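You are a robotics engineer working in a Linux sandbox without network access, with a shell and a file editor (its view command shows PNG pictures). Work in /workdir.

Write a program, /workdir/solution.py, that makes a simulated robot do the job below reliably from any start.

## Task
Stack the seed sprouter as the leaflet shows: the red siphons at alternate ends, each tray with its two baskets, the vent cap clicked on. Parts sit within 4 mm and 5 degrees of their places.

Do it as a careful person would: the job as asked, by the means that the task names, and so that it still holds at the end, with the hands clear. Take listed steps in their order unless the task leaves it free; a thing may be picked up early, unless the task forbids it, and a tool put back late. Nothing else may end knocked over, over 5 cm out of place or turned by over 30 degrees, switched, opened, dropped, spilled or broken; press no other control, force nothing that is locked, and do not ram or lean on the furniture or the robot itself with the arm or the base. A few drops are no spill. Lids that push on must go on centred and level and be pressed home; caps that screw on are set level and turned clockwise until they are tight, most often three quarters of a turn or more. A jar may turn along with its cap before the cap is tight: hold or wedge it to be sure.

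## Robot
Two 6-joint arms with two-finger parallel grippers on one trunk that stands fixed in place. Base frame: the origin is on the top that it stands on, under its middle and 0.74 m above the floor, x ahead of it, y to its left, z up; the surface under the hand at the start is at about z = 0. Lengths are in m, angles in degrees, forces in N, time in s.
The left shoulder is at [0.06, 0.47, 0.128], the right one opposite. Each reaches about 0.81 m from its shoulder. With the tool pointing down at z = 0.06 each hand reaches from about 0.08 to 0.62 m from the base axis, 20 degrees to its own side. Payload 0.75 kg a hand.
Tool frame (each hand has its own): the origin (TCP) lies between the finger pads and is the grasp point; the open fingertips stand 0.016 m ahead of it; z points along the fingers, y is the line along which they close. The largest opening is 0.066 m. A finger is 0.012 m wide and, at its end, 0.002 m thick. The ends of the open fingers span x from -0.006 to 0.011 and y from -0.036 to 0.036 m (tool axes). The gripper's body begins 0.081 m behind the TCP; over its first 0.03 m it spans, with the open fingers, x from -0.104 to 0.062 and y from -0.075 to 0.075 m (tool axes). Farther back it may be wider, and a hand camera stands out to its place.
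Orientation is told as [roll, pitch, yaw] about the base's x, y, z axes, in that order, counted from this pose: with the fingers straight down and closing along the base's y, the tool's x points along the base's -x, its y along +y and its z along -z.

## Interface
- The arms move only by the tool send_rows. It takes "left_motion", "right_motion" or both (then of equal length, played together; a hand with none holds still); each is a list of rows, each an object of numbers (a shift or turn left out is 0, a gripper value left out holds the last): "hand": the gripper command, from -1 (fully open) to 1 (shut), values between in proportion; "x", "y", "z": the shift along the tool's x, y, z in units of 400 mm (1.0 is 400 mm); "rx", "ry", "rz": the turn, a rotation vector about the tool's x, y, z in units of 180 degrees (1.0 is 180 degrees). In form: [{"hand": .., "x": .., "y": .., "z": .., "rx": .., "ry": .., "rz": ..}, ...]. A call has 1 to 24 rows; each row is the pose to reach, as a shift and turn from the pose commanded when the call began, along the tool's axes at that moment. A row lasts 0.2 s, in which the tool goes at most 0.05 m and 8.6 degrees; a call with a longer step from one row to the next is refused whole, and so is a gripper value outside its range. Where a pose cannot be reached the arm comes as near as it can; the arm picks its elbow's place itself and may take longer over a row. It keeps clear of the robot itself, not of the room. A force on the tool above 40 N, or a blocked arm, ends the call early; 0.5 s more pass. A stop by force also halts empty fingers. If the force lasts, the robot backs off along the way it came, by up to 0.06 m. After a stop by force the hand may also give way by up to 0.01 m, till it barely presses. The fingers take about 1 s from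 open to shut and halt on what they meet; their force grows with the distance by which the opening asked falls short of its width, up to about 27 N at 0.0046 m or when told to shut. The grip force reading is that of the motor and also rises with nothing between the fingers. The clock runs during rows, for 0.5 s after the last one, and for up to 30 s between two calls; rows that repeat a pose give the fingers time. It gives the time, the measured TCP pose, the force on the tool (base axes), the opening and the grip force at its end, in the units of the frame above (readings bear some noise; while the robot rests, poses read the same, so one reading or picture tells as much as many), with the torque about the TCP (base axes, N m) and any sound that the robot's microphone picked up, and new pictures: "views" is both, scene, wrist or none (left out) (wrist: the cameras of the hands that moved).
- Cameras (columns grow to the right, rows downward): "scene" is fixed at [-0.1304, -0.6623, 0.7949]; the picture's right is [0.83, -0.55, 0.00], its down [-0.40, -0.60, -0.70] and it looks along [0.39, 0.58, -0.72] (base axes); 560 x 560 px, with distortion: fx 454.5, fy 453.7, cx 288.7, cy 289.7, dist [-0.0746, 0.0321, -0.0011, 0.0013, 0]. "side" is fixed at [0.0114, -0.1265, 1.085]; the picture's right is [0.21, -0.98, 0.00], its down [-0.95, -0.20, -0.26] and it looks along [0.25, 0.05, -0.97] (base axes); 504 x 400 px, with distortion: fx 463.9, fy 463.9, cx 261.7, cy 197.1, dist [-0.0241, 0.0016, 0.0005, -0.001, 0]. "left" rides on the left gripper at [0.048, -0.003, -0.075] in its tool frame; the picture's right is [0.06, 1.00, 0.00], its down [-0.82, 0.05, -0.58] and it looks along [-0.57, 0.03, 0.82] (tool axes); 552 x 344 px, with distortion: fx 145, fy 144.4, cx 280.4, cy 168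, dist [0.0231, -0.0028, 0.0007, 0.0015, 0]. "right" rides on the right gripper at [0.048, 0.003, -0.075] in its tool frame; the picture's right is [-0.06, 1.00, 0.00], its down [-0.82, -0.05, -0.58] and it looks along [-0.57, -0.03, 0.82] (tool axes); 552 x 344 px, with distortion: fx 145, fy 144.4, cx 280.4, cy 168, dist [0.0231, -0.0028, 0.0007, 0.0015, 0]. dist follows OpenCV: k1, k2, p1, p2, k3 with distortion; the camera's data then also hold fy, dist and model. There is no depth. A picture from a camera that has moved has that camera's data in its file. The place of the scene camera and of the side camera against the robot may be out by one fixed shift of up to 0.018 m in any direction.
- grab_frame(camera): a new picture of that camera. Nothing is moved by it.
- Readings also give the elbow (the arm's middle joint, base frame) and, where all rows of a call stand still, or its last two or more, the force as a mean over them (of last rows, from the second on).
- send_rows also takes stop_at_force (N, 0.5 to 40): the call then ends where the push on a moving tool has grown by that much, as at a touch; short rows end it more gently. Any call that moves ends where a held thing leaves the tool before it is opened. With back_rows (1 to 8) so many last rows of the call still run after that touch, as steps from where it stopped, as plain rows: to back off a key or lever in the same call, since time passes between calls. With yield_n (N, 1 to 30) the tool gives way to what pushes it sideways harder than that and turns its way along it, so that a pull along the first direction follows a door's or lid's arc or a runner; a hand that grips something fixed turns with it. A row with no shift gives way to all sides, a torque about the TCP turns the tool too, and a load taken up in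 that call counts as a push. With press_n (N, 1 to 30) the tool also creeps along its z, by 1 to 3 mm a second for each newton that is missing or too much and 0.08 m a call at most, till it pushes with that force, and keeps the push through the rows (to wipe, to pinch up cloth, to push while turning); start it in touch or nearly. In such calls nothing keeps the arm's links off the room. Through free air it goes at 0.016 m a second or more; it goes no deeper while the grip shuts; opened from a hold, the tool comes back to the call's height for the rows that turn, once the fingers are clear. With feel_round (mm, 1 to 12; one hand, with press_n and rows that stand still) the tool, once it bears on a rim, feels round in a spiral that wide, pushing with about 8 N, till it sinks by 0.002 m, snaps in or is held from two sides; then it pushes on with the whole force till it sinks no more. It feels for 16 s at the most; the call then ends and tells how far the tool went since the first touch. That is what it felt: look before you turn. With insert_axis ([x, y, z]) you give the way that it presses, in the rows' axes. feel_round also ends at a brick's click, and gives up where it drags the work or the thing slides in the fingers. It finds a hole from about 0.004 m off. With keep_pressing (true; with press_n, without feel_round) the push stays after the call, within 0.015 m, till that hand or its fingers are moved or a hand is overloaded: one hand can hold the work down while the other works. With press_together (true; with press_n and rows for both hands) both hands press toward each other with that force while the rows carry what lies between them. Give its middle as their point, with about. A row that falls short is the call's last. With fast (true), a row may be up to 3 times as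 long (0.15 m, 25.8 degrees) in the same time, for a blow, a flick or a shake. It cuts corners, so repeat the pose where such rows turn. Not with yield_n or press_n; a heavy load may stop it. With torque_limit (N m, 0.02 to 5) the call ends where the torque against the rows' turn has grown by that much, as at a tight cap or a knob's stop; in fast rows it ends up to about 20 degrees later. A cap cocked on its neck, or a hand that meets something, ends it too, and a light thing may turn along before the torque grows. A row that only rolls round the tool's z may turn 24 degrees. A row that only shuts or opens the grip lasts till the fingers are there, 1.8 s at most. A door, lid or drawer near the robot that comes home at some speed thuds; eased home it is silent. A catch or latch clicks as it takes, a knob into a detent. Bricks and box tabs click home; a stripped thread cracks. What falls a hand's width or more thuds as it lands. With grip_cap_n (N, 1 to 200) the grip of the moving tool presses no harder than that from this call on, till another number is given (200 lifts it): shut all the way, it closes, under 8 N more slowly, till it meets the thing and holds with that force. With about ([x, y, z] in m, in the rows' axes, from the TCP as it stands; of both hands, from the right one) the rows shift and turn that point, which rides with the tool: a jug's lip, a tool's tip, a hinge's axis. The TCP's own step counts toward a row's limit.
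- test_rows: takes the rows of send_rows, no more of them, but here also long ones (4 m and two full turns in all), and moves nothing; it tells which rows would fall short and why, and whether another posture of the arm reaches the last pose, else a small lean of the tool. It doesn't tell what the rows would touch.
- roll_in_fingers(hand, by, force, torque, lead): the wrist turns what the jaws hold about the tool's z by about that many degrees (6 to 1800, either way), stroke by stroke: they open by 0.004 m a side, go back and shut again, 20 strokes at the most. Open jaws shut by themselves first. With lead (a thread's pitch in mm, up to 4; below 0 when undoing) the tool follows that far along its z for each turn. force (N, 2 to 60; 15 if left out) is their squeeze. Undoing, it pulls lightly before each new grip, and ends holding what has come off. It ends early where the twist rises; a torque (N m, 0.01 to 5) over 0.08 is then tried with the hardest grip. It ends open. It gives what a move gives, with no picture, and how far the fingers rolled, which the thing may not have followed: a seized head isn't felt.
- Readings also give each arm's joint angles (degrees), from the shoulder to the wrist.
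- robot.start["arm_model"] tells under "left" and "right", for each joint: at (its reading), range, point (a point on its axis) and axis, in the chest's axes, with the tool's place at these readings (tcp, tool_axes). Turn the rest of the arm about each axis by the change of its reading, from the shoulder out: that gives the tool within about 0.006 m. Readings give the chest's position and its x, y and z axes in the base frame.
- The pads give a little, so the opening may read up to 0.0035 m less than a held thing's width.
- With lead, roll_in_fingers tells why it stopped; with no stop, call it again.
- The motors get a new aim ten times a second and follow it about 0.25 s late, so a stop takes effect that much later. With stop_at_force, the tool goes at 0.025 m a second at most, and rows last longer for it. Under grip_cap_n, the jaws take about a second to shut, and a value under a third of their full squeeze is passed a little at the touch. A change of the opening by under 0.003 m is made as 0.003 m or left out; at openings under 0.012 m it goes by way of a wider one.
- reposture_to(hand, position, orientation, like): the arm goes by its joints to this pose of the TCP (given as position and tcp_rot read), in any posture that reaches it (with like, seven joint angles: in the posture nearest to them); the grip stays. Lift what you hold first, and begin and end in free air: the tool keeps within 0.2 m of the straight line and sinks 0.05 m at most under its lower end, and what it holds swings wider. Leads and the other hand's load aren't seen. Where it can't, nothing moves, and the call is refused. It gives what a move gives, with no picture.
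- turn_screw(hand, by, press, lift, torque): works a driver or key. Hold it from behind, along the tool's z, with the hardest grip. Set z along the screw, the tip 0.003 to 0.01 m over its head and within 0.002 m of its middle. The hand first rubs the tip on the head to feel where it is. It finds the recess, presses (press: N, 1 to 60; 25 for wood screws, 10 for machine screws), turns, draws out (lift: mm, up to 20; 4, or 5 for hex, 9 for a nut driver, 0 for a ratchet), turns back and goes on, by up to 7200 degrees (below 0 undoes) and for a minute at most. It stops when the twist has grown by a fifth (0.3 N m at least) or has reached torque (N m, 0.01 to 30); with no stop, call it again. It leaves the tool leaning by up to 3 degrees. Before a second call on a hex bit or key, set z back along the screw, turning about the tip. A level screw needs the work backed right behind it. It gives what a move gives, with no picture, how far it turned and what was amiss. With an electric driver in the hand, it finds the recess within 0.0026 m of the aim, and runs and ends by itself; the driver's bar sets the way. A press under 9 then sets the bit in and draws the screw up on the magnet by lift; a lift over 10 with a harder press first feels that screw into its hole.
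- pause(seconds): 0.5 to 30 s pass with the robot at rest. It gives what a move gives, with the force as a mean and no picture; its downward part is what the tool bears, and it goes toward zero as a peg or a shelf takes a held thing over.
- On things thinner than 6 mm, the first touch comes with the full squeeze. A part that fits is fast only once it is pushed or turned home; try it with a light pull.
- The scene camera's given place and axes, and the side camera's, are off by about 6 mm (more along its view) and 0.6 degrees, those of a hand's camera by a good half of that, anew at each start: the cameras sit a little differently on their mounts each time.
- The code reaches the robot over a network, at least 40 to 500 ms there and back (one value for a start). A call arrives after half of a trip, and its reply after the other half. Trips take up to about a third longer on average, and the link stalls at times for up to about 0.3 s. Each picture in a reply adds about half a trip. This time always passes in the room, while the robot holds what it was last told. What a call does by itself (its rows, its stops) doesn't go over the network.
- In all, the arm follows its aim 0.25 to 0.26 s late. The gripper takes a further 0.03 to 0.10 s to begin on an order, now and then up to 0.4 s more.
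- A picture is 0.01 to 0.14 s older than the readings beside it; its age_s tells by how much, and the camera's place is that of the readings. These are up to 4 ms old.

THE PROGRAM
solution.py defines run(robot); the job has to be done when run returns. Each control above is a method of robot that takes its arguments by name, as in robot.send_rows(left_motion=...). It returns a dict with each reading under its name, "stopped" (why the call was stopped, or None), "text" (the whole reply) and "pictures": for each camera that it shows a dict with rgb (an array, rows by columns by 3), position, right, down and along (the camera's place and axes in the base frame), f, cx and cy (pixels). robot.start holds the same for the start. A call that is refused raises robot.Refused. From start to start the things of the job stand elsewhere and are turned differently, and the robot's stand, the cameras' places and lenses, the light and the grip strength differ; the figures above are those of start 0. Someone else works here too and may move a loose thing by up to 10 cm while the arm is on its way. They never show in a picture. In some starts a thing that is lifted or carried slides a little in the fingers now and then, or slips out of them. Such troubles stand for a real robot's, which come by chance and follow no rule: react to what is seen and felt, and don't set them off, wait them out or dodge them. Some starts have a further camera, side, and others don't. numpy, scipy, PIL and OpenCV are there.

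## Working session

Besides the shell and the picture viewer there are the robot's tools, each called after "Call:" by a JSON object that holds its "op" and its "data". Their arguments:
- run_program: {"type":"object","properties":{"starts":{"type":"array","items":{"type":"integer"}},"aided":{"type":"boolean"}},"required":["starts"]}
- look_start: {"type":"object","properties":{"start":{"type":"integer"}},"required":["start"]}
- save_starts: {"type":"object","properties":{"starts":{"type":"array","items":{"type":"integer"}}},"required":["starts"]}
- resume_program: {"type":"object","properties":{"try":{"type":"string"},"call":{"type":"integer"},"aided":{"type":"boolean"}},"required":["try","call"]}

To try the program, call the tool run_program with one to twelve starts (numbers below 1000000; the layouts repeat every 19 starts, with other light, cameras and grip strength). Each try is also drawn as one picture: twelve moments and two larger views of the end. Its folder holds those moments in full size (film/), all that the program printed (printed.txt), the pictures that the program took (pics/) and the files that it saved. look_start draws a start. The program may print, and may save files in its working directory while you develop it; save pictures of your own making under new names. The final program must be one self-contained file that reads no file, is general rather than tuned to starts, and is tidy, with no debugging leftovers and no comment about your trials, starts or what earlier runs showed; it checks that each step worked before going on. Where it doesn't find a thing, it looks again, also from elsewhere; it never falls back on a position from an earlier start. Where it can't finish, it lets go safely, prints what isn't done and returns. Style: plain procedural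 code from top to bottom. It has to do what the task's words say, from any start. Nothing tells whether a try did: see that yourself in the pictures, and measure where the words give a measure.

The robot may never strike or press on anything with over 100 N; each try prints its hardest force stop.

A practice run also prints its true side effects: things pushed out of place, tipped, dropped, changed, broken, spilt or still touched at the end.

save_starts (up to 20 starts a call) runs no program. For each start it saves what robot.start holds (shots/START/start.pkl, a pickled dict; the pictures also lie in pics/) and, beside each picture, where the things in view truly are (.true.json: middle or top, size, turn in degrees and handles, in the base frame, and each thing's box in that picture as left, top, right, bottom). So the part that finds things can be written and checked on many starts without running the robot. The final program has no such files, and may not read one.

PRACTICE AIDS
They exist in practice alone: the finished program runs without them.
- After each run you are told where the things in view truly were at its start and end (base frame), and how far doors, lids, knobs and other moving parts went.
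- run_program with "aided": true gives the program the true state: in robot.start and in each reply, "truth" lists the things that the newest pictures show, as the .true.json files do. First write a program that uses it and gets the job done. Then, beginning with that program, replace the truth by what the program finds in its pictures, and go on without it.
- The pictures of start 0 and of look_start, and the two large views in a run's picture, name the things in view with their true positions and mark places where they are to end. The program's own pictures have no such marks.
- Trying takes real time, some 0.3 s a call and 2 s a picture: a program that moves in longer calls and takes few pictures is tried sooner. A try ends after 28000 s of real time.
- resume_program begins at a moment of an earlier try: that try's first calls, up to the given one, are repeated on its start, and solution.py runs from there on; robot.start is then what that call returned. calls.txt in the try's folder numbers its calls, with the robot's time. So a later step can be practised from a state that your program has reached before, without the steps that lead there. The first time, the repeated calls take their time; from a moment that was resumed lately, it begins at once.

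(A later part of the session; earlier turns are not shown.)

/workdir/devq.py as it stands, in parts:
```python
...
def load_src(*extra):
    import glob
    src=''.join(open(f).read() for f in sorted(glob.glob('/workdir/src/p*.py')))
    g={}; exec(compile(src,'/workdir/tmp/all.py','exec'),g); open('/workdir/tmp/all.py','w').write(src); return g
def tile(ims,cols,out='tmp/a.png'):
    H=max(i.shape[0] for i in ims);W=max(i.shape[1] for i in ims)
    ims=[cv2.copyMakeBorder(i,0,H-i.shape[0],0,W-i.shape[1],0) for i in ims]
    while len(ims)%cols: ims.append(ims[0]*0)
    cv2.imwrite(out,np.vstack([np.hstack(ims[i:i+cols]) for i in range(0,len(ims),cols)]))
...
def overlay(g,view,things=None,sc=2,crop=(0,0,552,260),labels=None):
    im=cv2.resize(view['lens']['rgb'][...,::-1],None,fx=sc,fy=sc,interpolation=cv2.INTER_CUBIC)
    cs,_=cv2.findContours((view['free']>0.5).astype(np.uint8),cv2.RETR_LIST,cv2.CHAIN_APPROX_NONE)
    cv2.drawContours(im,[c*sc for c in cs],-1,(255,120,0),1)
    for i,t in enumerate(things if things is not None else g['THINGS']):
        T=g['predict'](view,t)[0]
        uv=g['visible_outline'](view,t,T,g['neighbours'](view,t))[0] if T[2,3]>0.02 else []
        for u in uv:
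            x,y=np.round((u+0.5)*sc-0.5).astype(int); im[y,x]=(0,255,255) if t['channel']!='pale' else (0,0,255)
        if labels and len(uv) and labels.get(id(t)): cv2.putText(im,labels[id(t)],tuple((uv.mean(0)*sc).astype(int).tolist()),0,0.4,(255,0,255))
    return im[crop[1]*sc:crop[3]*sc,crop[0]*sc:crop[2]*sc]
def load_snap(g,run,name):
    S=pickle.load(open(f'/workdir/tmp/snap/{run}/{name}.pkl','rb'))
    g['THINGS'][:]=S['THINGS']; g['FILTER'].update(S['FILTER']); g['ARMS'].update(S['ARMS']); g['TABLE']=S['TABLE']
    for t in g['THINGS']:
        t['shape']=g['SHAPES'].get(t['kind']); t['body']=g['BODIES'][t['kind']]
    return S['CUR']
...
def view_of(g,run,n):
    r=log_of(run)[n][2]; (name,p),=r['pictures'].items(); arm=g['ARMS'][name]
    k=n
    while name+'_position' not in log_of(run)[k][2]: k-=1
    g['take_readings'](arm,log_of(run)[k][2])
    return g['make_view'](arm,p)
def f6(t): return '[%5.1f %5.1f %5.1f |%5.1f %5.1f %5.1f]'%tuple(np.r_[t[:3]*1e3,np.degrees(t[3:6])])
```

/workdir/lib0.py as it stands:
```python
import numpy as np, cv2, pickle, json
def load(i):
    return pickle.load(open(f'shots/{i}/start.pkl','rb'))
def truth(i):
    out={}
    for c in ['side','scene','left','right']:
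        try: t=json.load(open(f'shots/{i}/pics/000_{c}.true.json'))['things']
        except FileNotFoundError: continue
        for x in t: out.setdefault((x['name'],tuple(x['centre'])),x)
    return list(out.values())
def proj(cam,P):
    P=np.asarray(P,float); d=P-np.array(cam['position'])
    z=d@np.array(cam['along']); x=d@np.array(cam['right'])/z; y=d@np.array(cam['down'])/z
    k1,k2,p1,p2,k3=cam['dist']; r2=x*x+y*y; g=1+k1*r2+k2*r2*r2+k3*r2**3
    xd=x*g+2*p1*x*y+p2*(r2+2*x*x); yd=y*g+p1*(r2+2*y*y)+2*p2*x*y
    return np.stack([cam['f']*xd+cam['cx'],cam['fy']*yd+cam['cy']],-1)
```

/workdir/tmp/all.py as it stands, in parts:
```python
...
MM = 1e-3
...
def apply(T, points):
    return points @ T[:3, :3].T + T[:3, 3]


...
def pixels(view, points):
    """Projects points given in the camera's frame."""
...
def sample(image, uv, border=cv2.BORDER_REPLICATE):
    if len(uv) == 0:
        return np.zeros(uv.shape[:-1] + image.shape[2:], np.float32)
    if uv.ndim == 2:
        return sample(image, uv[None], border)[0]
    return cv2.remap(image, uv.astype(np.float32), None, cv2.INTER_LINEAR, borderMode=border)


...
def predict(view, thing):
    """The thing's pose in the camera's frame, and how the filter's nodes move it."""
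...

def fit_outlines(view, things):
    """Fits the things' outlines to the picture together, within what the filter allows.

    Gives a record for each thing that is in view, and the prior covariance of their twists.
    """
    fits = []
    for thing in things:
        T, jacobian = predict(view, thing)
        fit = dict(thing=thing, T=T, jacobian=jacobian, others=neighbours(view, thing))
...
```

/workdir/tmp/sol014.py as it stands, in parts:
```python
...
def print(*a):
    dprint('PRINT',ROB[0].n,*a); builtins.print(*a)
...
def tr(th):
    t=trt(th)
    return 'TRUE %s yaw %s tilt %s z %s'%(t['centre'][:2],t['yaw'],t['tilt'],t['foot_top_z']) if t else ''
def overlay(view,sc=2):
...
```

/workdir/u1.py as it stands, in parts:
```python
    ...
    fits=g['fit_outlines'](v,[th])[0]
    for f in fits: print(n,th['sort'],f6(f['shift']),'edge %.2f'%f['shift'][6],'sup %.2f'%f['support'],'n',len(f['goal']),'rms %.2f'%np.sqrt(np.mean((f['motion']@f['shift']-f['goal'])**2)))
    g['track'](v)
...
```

View /workdir/tmp/a.png

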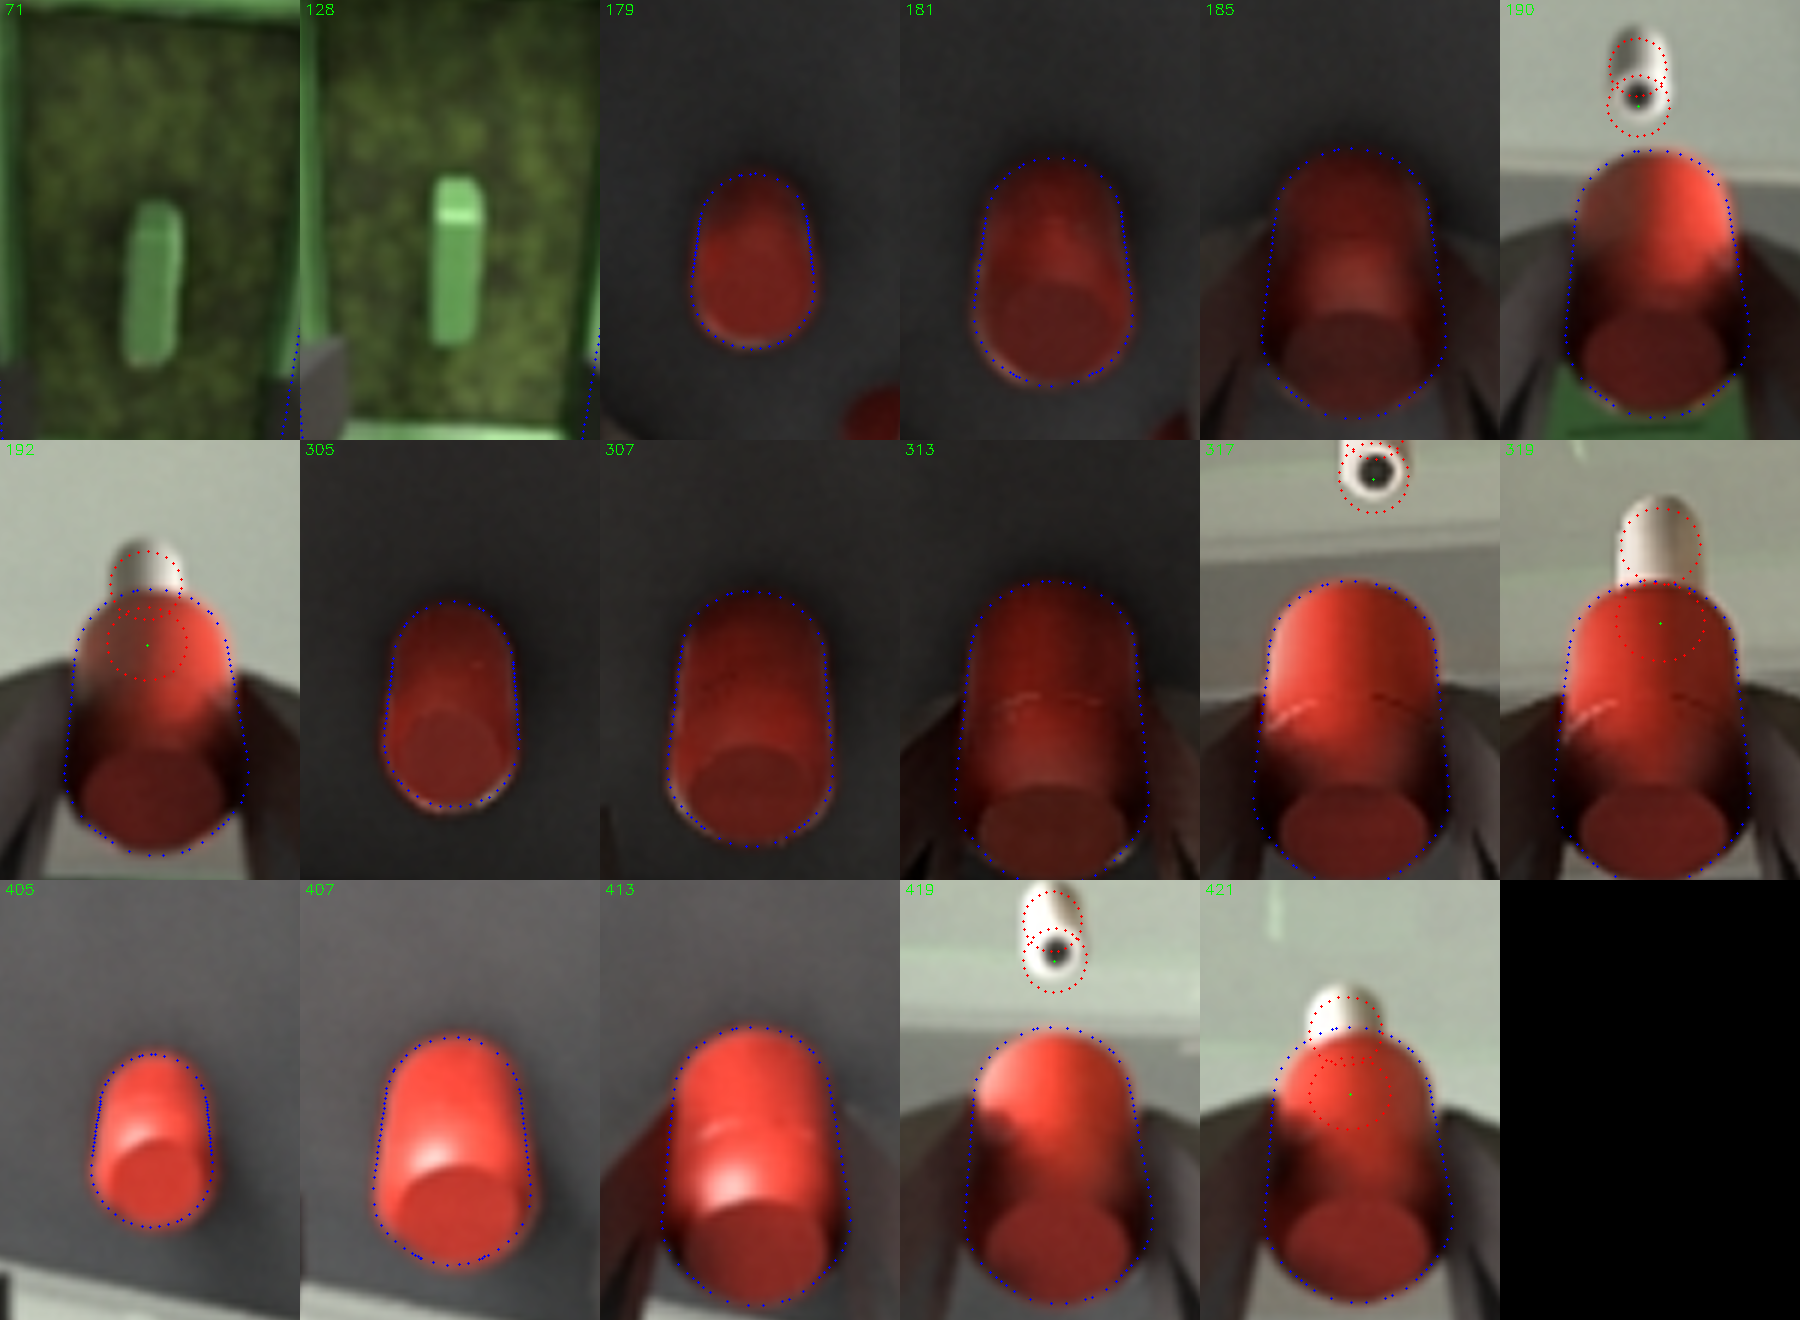

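```bash
cd /workdir && export OMP_NUM_THREADS=1 && cat > u2.py <<'EOF'
from devq import *
import glob
g=load_src(); globals().update({k:g[k] for k in ('MM','DEG','inv','norm','apply','pixels','predict','sample')})
R=[]
for run in ('014_start0','014_start5','014_start17'):
  for f in sorted(glob.glob(f'tmp/snap/{run}/look_*.pkl')):
    n=int(f[-7:-4])
    if run=='014_start17' and n>150 or run=='014_start5' and n>150: continue
    C=load_snap(g,run,'look_%03d'%n); v=view_of(g,run,n); g['track'](v)
    for t in g['of_sort']('tray'):
        if not g['in_sight'](t): continue
        T=predict(v,t)[0]
        if norm(apply(T,g['STUB']))>0.22: continue
        a=np.arange(-5,5.01,0.25); G=np.stack(np.meshgrid(a+65,a,[25.],indexing='ij'),-1)[:,:,0]*MM
        uv=pixels(v,apply(T,G))
        if sample(v['free'],uv,cv2.BORDER_CONSTANT).min()<0.99: continue
        p=sample(v['channels']['pale'],uv); i,j=np.unravel_index(cv2.GaussianBlur(p,(0,0),4).argmin(),p.shape)
        r=np.hypot(*np.meshgrid(a-a[i],a-a[j],indexing='ij'))
        ring=np.percentile(p[(r>3.4)&(r<4.2)],20); lo=p[i,j]
        if lo>0.55*ring or np.hypot(a[i],a[j])>3 or (sample(v['channels']['red'],uv)>25).any(): continue
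        w=np.clip((ring+lo)/2-p,0,None)*(r<3.5); c=(G*w[...,None]).sum((0,1))/w.sum(); e=inv(T)[:3,3]
        d=(c-e)/(c-e)[2]
        R.append((c[0],c[1],d[0],d[1]))
        print(run[9:],n,'held' if t['hand'] else 'placed' if t['placed'] else 'table','hole %.1f %.1f slope %.2f %.2f range %.0f dia %.1f contrast %.2f'%(c[0]*1e3,c[1]*1e3,d[0],d[1],norm(c-e)*1e3,2*np.sqrt((w>0).sum()/16/np.pi),lo/ring))
R=np.array(R); A=np.r_[np.c_[np.ones(len(R)),np.zeros(len(R)),-R[:,2]],np.c_[np.zeros(len(R)),np.ones(len(R)),-R[:,3]]]
x=np.linalg.lstsq(A,np.r_[R[:,0],R[:,1]],rcond=None)[0]; print(x*1e3+[0,0,25],np.std(A@x-np.r_[R[:,0],R[:,1]])*1e3)
EOF
python u2.py
```

```text
0 43 table hole 64.3 0.1 slope -0.60 -0.30 range 174 dia 3.6 contrast 0.39
0 45 table hole 65.1 0.6 slope -0.84 -0.42 range 145 dia 4.1 contrast 0.33
0 53 held hole 65.2 1.2 slope -1.06 -0.54 range 129 dia 4.3 contrast 0.33
0 55 held hole 65.2 1.3 slope -1.06 -0.53 range 129 dia 4.2 contrast 0.33
0 57 held hole 64.9 1.2 slope -1.06 -0.53 range 129 dia 4.2 contrast 0.35
0 59 held hole 65.1 1.1 slope -1.06 -0.53 range 129 dia 4.2 contrast 0.34
0 64 held hole 65.0 1.2 slope -1.05 -0.53 range 129 dia 4.2 contrast 0.34
0 67 placed hole 64.5 0.6 slope -0.61 -0.29 range 174 dia 3.7 contrast 0.35
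0 138 placed hole 65.0 0.4 slope -0.78 -0.27 range 196 dia 3.7 contrast 0.39
0 140 placed hole 65.3 0.5 slope -0.90 -0.35 range 185 dia 3.7 contrast 0.40
0 145 placed hole 66.0 0.9 slope -1.36 -0.52 range 157 dia 3.9 contrast 0.35
0 148 placed hole 65.5 0.4 slope -0.83 -0.32 range 196 dia 3.9 contrast 0.37
0 163 placed hole 64.6 -0.5 slope -0.40 0.30 range 164 dia 3.7 contrast 0.33
0 165 placed hole 64.8 -0.6 slope -0.45 0.35 range 151 dia 3.9 contrast 0.32
0 171 placed hole 65.7 -0.8 slope -0.68 0.51 range 117 dia 4.2 contrast 0.30
0 174 placed hole 64.6 -0.6 slope -0.42 0.32 range 162 dia 3.7 contrast 0.36
0 190 placed hole 63.6 -0.2 slope -0.39 -0.03 range 152 dia 3.5 contrast 0.36
0 232 table hole 64.2 -0.3 slope -0.60 0.28 range 167 dia 4.5 contrast 0.27
0 234 table hole 64.6 -0.8 slope -0.82 0.40 range 138 dia 4.8 contrast 0.27
0 237 held hole 65.2 -1.2 slope -1.08 0.51 range 123 dia 5.1 contrast 0.26
0 239 held hole 65.1 -1.4 slope -1.09 0.51 range 124 dia 5.1 contrast 0.27
0 241 held hole 65.1 -1.3 slope -1.08 0.51 range 124 dia 4.6 contrast 0.35
0 243 held hole 65.1 -1.2 slope -1.08 0.51 range 124 dia 4.7 contrast 0.33
0 247 held hole 65.2 -1.1 slope -1.08 0.51 range 124 dia 4.7 contrast 0.33
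0 250 placed hole 64.8 -0.8 slope -0.62 0.29 range 170 dia 4.2 contrast 0.31
0 263 placed hole 64.4 -1.1 slope -0.78 0.27 range 195 dia 4.0 contrast 0.32
0 265 placed hole 65.4 -0.9 slope -0.92 0.37 range 179 dia 4.1 contrast 0.33
0 269 placed hole 66.2 -1.1 slope -1.37 0.55 range 153 dia 4.4 contrast 0.36
0 272 placed hole 65.1 -0.6 slope -0.80 0.32 range 193 dia 4.1 contrast 0.33
0 290 placed hole 64.5 0.8 slope -0.38 -0.34 range 166 dia 3.6 contrast 0.39
0 292 placed hole 64.6 0.8 slope -0.44 -0.36 range 150 dia 3.8 contrast 0.34
0 296 placed hole 64.9 1.1 slope -0.63 -0.51 range 116 dia 4.2 contrast 0.31
0 299 placed hole 64.5 0.6 slope -0.36 -0.29 range 169 dia 3.6 contrast 0.38
0 317 placed hole 64.5 0.4 slope -0.47 0.03 range 140 dia 4.3 contrast 0.29
0 386 placed hole 65.3 0.2 slope -0.91 0.05 range 97 dia 4.7 contrast 0.26
0 419 placed hole 64.0 0.3 slope -0.38 -0.05 range 149 dia 3.6 contrast 0.34
5 53 table hole 64.9 0.7 slope -0.61 -0.32 range 175 dia 3.9 contrast 0.35
5 55 table hole 65.2 0.8 slope -0.84 -0.44 range 145 dia 4.2 contrast 0.33
5 58 held hole 65.5 1.2 slope -1.05 -0.60 range 129 dia 4.6 contrast 0.32
5 60 held hole 65.9 1.1 slope -1.05 -0.60 range 129 dia 4.5 contrast 0.37
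5 62 held hole 66.0 1.3 slope -1.05 -0.60 range 129 dia 4.3 contrast 0.43
5 64 held hole 65.7 1.3 slope -1.04 -0.59 range 129 dia 4.2 contrast 0.39
5 72 held hole 65.7 1.4 slope -1.05 -0.59 range 129 dia 4.2 contrast 0.38
5 88 placed hole 65.3 0.4 slope -0.77 -0.29 range 196 dia 3.9 contrast 0.36
5 90 placed hole 65.5 0.7 slope -0.89 -0.37 range 182 dia 4.0 contrast 0.35
5 95 placed hole 66.1 1.1 slope -1.34 -0.56 range 156 dia 4.2 contrast 0.37
5 98 placed hole 65.3 0.7 slope -0.82 -0.34 range 192 dia 3.9 contrast 0.37
5 112 placed hole 64.5 -0.3 slope -0.40 0.13 range 169 dia 3.8 contrast 0.38
5 114 placed hole 64.6 -0.7 slope -0.46 0.20 range 151 dia 4.1 contrast 0.31
5 120 placed hole 65.1 -0.6 slope -0.64 0.26 range 117 dia 4.5 contrast 0.33
5 123 placed hole 64.2 -0.4 slope -0.40 0.15 range 169 dia 3.7 contrast 0.38
5 143 placed hole 64.0 -0.3 slope -0.34 0.04 range 150 dia 4.0 contrast 0.27
17 43 table hole 64.7 0.5 slope -0.60 -0.34 range 179 dia 4.2 contrast 0.32
17 45 table hole 65.2 0.9 slope -0.82 -0.46 range 151 dia 4.5 contrast 0.32
17 49 held hole 65.4 1.3 slope -1.01 -0.57 range 136 dia 4.7 contrast 0.32
17 51 held hole 65.7 1.1 slope -1.00 -0.57 range 136 dia 4.5 contrast 0.37
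17 53 held hole 65.4 1.0 slope -1.01 -0.57 range 136 dia 4.4 contrast 0.41
17 55 held hole 65.3 1.1 slope -1.01 -0.57 range 136 dia 4.5 contrast 0.35
17 63 held hole 65.5 1.4 slope -1.01 -0.57 range 136 dia 4.5 contrast 0.33
17 79 placed hole 65.1 -1.1 slope -0.75 0.32 range 204 dia 4.2 contrast 0.37
17 81 placed hole 65.1 -1.0 slope -0.89 0.39 range 189 dia 4.2 contrast 0.32
17 85 placed hole 66.0 -1.1 slope -1.28 0.57 range 164 dia 4.2 contrast 0.34
17 88 placed hole 65.0 -1.1 slope -0.77 0.35 range 206 dia 4.2 contrast 0.39
17 106 placed hole 64.3 0.8 slope -0.37 -0.44 range 173 dia 4.2 contrast 0.35
17 108 placed hole 64.4 1.0 slope -0.41 -0.45 range 160 dia 4.2 contrast 0.36
17 114 placed hole 64.9 1.7 slope -0.61 -0.66 range 125 dia 4.5 contrast 0.33
17 120 table hole 63.3 1.9 slope -0.11 -1.15 range 206 dia 3.9 contrast 0.45
17 131 table hole 63.0 1.8 slope -0.12 -1.16 range 207 dia 4.0 contrast 0.44
17 134 placed hole 63.7 0.6 slope -0.41 -0.02 range 156 dia 4.1 contrast 0.30
[63.44 -0.04 26.98] 0.28202248937168745
```

```bash
cd /workdir && export OMP_NUM_THREADS=1 && cat > u3.py <<'EOF'
from devq import *
import glob,collections
g=load_src(); globals().update({k:g[k] for k in ('MM','DEG','inv','norm','apply','pixels','predict','sample')})
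R=collections.defaultdict(list)
for run in ('014_start0','014_start5','014_start17'):
  for f in sorted(glob.glob(f'tmp/snap/{run}/look_*.pkl')):
    n=int(f[-7:-4])
    if run!='014_start0' and n>150: continue
    C=load_snap(g,run,'look_%03d'%n); v=view_of(g,run,n); g['track'](v)
    for t in g['THINGS']:
        f=t.get('fit')
        if not f or len(f['goal'])<25: continue
        res=f['motion']@f['shift']-f['goal']; good=(f['clear']&(abs(res)<0.9)).mean()
        if good<0.6: continue
        where='held' if t['hand'] else 'placed' if t['placed'] else 'table'
        rng=norm(f['T'][:3,3])
        R[(t['sort'],where,int(min(rng//0.08,3)),run[9:])].append(f['shift'][6])
keys=sorted({k[:2] for k in R})
for k in keys:
    print('%-14s %-6s'%k,' || '.join(' '.join('%5.2f'%np.mean(R[k+(b,r)]) if R.get(k+(b,r)) else '  -  ' for b in (1,2,3)) for r in ('0','5','17')))
EOF
python u3.py
```

```text
dish           placed   -    0.04 -0.03 ||   -    0.11 -0.67 ||   -    0.01  0.03
green basket   held    0.14   -     -   ||  0.11   -     -   || -0.07   -     -  
green basket   placed -0.40 -0.06   -   || -0.20 -0.26   -   || -0.12 -0.36   -  
green basket   table   0.86  0.70 -0.20 ||  0.71 -0.03 -0.07 ||  0.45  0.55  0.22
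lid            table    -    0.21  0.25 ||   -     -    0.19 ||   -     -    0.14
orange basket  held    0.17   -     -   ||   -     -     -   ||   -     -     -  
orange basket  placed -0.04 -0.19   -   ||   -     -     -   ||   -     -     -  
orange basket  table   0.30  0.14  0.18 ||   -   -0.02 -0.16 ||   -   -0.09  0.23
purple basket  table    -    0.21  0.22 ||   -     -    0.05 ||   -     -   -0.09
siphon         held   -0.10   -     -   || -0.11   -     -   || -0.02   -     -  
siphon         placed   -   -0.46   -   ||   -     -     -   ||   -     -     -  
siphon         table   0.17  0.09 -0.10 ||  0.11  0.29  0.00 ||  0.38  0.40 -0.12
tray           held    0.09   -     -   ||  0.07   -     -   ||  0.13   -     -  
tray           placed  0.03  0.02   -   ||  0.17  0.14   -   ||  0.06  0.03   -  
tray           table   0.06 -0.11 -0.12 ||  0.18 -0.08 -0.03 ||  0.13  0.13 -0.10
vent cap       table  -0.33 -0.08  0.01 ||   -   -0.08 -0.02 ||   -   -0.40 -0.10
```

```bash
cd /workdir && export OMP_NUM_THREADS=1 && cat > u4.py <<'EOF'
from devq import *
g=load_src(); globals().update({k:g[k] for k in ('MM','DEG','inv','norm','apply','pixels','predict')})
ims=[]; run=sys.argv[1]
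for n in map(int,sys.argv[2].split(',')):
    C=load_snap(g,run,'look_%03d'%n); v=view_of(g,run,n); th=C['thing']
    f=g['fit_outlines'](v,[th])[0][0]
    print(n,th['sort'],f6(f['shift']),'edge %.2f'%f['shift'][6],'sup %.2f'%f['support'],'n',len(f['goal']))
    sc=4; im=cv2.resize(v['lens']['rgb'][...,::-1],None,fx=sc,fy=sc,interpolation=cv2.INTER_CUBIC); im=(255*(im/255.)**0.7).astype(np.uint8)
    T=f['T']@g['pose'](f['shift'][:3],f['shift'][3:6])
    uv=g['visible_outline'](v,th,T,f['others'])[0]
    for u in uv: cv2.circle(im,tuple(np.round((u+0.5)*sc-0.5).astype(int).tolist()),1,(0,0,255),-1)
    c=np.round((uv.max(0)+uv.min(0))/2*sc).astype(int); y=max(c[1]-330,0)
    im=im[y:y+660,c[0]-280:c[0]+280].copy(); cv2.putText(im,str(n),(4,14),0,0.5,(0,255,0)); ims.append(im)
tile(ims,3)
EOF
python u4.py 014_start0 71,130,133,135,138,148
```

```text
71 green basket [ -1.5   1.3   1.9 | -0.0  -0.1  -0.1] edge 1.19 sup 0.00 n 83
130 green basket [  0.5  -0.3   1.0 | -0.9  -0.1   0.2] edge 0.84 sup 0.91 n 98
133 green basket [  0.6  -0.8   1.8 | -1.0   0.2  -0.4] edge 0.56 sup 0.84 n 96
135 green basket [ -0.1  -0.5   0.5 | -0.5   0.2   0.1] edge 0.10 sup 0.83 n 94
138 green basket [ -0.2   0.6  -1.0 | -1.2  -0.1  -0.1] edge 0.05 sup 0.97 n 95
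148 green basket [  0.8  -0.8  -1.5 | -2.9   0.5  -0.1] edge 0.03 sup 1.00 n 95
```

View /workdir/tmp/a.png

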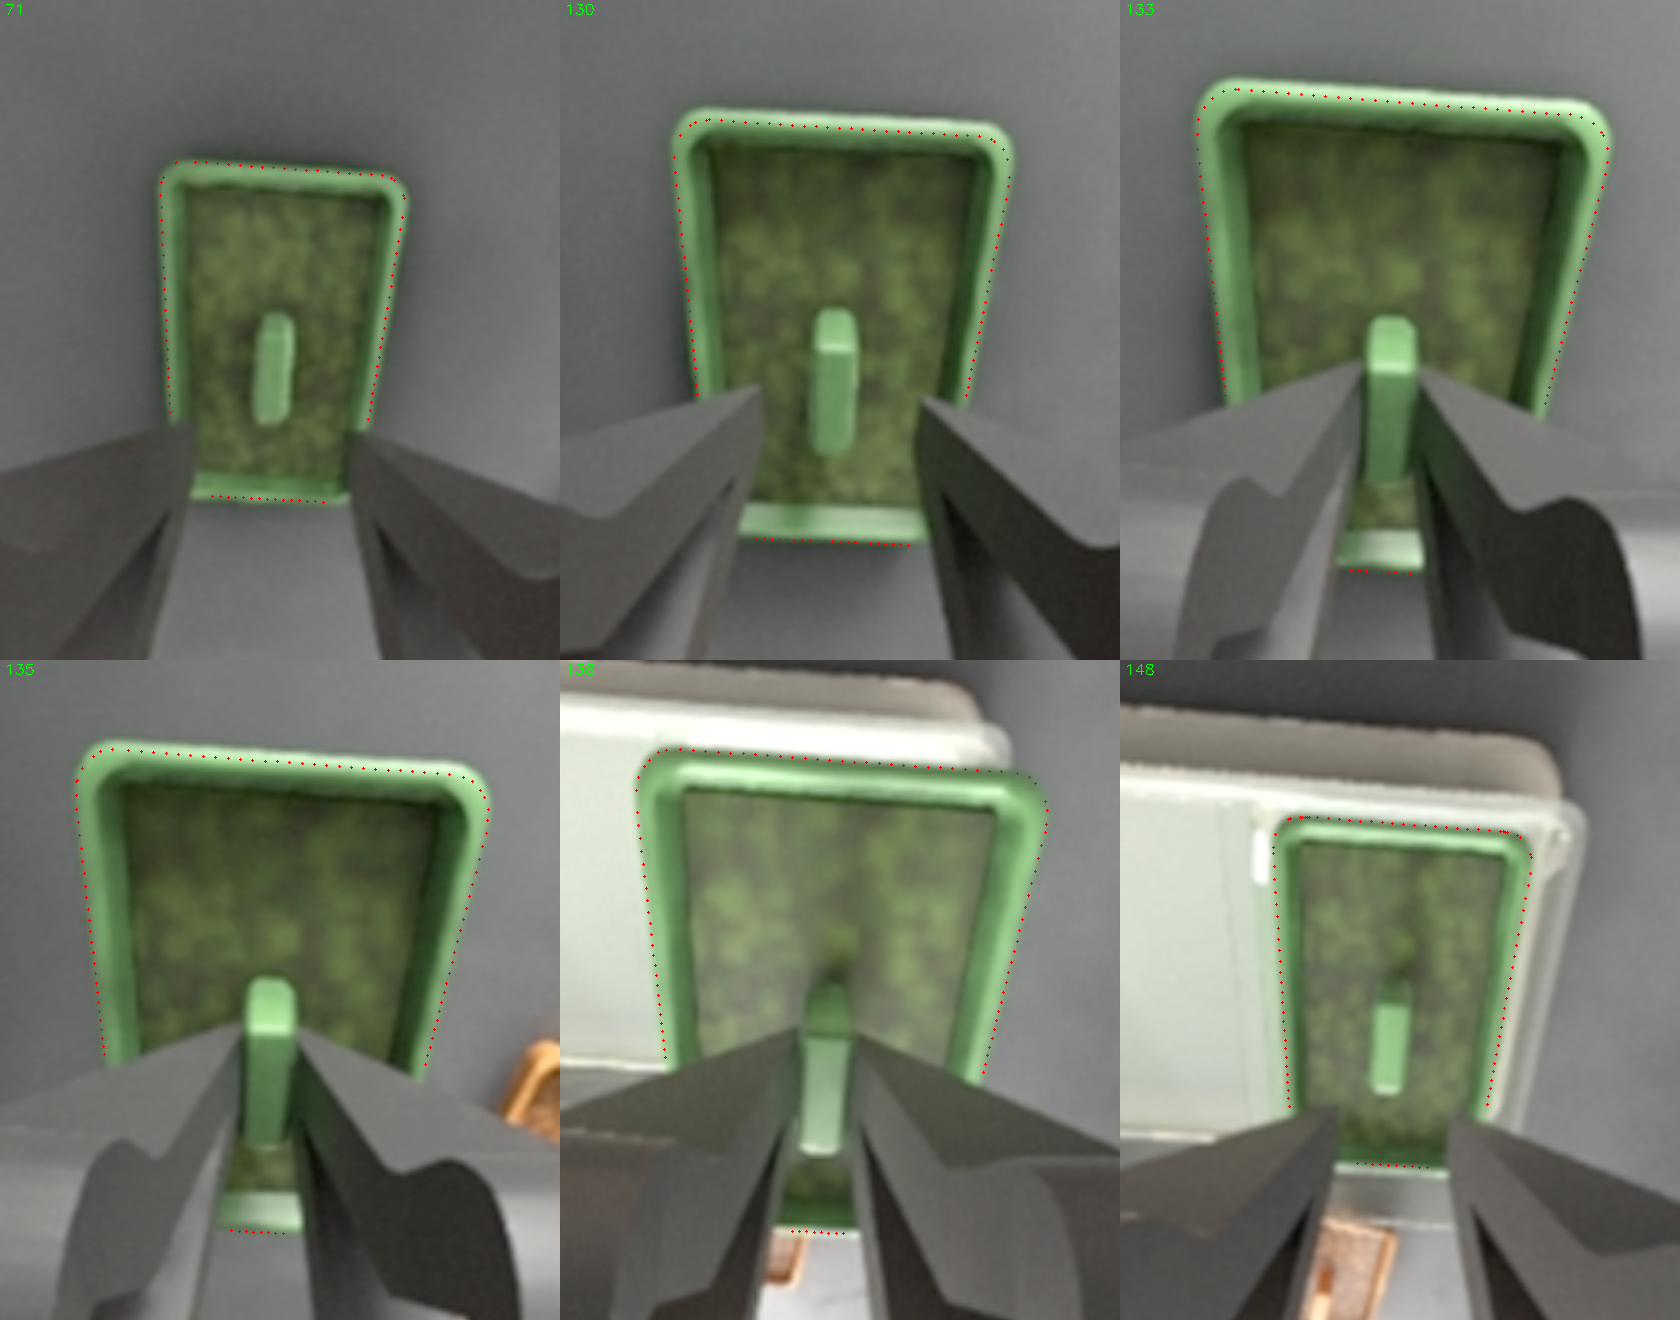

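```bash
cd /workdir && export OMP_NUM_THREADS=1 && cat > u5.py <<'EOF'
from devq import *
import glob
for f in sorted(sum((glob.glob(f'runs/{p}*/rec.pkl') for p in sys.argv[1:]),[])):
    for r in pickle.load(open(f,'rb')):
        if r['held'] or not r['true'] or not r['btrue'] or r['rel'] is None: continue
        B=r['B']; a=np.arctan2(B[1,0],B[0,0]); yt=np.radians(r['btrue']['yaw']); yt+=np.pi*np.round((a-yt)/np.pi)
        d=np.subtract(r['true']['centre'],r['btrue']['centre'])[:2]*1e3; c,s=np.cos(yt),np.sin(yt)
        est=(np.linalg.inv(B)@r['T'])[:3,3]*1e3
        print(f[5:-8],r['n'],'%-14s'%r['sort'],'true %6.1f %5.1f %5.1f tilt %d'%(c*d[0]+s*d[1],-s*d[0]+c*d[1],(r['true']['foot_top_z'][0]-r['btrue']['foot_top_z'][0])*1e3,r['true']['tilt']),'est %6.1f %5.1f %5.1f'%tuple(est),f6(r['rel']),'sup %s'%(r['sup'] and round(r['sup'],2)))
EOF
python u5.py 014 011 010; cat runs/014_start0/../../start0/pics/000_scene.json | head -c 600
```

```text
014_start0 67 tray           true   -1.0   0.0  47.0 tilt 0 est   -0.3  -0.5  46.4 [ -0.3  -0.5  -0.6 |  1.1   0.5  -0.1] sup 0.96
014_start0 148 green basket   true  -55.0   0.0   9.0 tilt 0 est  -55.7   0.3   6.8 [  0.8   0.3  -2.2 | -2.5  -0.2  -0.0] sup 1.0
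014_start0 174 green basket   true    9.0  -0.0   9.0 tilt 0 est    9.0  -0.2   9.4 [ -2.0   0.2   0.4 | -1.1   0.3  -0.4] sup 0.91
014_start0 227 siphon         true   63.0  -0.0   9.0 tilt 0 est   63.0   0.4  10.3 [ -1.7  -1.1   1.3 |  0.2  -0.4   0.1] sup 1.0
014_start0 250 tray           true    1.0  -0.0  41.0 tilt 0 est    1.0   1.2  40.8 [ -1.0  -1.2  -0.2 |  0.1   0.3  -0.0] sup 0.99
014_start0 272 orange basket  true  -55.0  -0.0   9.0 tilt 0 est  -54.9   0.8   7.4 [  1.6   0.8  -1.6 |  2.5  -0.4   0.1] sup 0.94
014_start0 299 orange basket  true    6.0  -1.0   9.0 tilt 0 est    6.1   0.0   8.9 [  0.9  -0.0  -0.1 |  2.2  -0.4   0.2] sup 0.91
014_start0 433 siphon         true   63.0   0.0   9.0 tilt 0 est   64.2  -0.7   9.8 [ -0.1  -1.1   0.8 |  0.7  -0.1  -0.2] sup 0.91
014_start0 458 tray           true   -1.0  -0.0  41.0 tilt 0 est   -0.5   0.8  41.5 [  0.5  -0.8   0.5 |  0.1   0.3   0.1] sup 0.98
014_start0 503 purple basket  true  -57.0  -1.0   9.0 tilt 0 est  -57.7  -1.4   9.2 [  1.2   1.4   0.2 | -2.3  -1.0  -0.6] sup 0.96
014_start0 537 purple basket  true    6.0  -1.0   9.0 tilt 0 est    6.0  -1.3  10.1 [  1.0   1.3   1.1 | -1.5  -0.5   0.2] sup 0.9
014_start17 66 tray           true   -1.0   0.1  47.0 tilt 0 est   -0.2   0.5  46.3 [ -0.2   0.5  -0.7 |  0.5   1.0  -0.3] sup 1.0
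014_start17 88 green basket   true  -55.1   1.8   9.0 tilt 0 est  -55.2  -0.5   8.3 [  1.3  -0.5  -0.7 |  1.8   0.5  -0.2] sup 0.81
014_start17 117 green basket   true    7.1   0.4   9.0 tilt 0 est    6.9   1.0   6.3 [  0.1  -1.0  -2.7 |  2.8   0.4   0.7] sup 0.84
014_start5 75 tray           true   -1.0   0.0  47.0 tilt 0 est   -0.1  -0.1  46.3 [ -0.1  -0.1  -0.7 |  0.6   0.8   0.1] sup 1.0
014_start5 98 green basket   true  -56.0  -0.0   9.0 tilt 0 est  -56.5  -0.2   6.1 [  0.0  -0.2  -2.9 | -2.0  -0.1  -0.1] sup 1.0
014_start5 123 green basket   true    9.1   1.7   9.0 tilt 0 est    8.8   0.4   8.2 [ -1.8  -0.4  -0.8 | -1.9   0.7  -0.1] sup 0.89
{"position": [-0.1304, -0.6623, 0.7949], "right": [0.8331, -0.5532, 0.0], "down": [-0.3962, -0.5966, -0.6979], "along": [0.3861, 0.5814, -0.7162], "f": 454.5, "cx": 288.7, "cy": 289.7, "fy": 453.7, "dist": [-0.0746, 0.0321, -0.0011, 0.0013, 0], "model": "radial", "age_s": 0.114}
```

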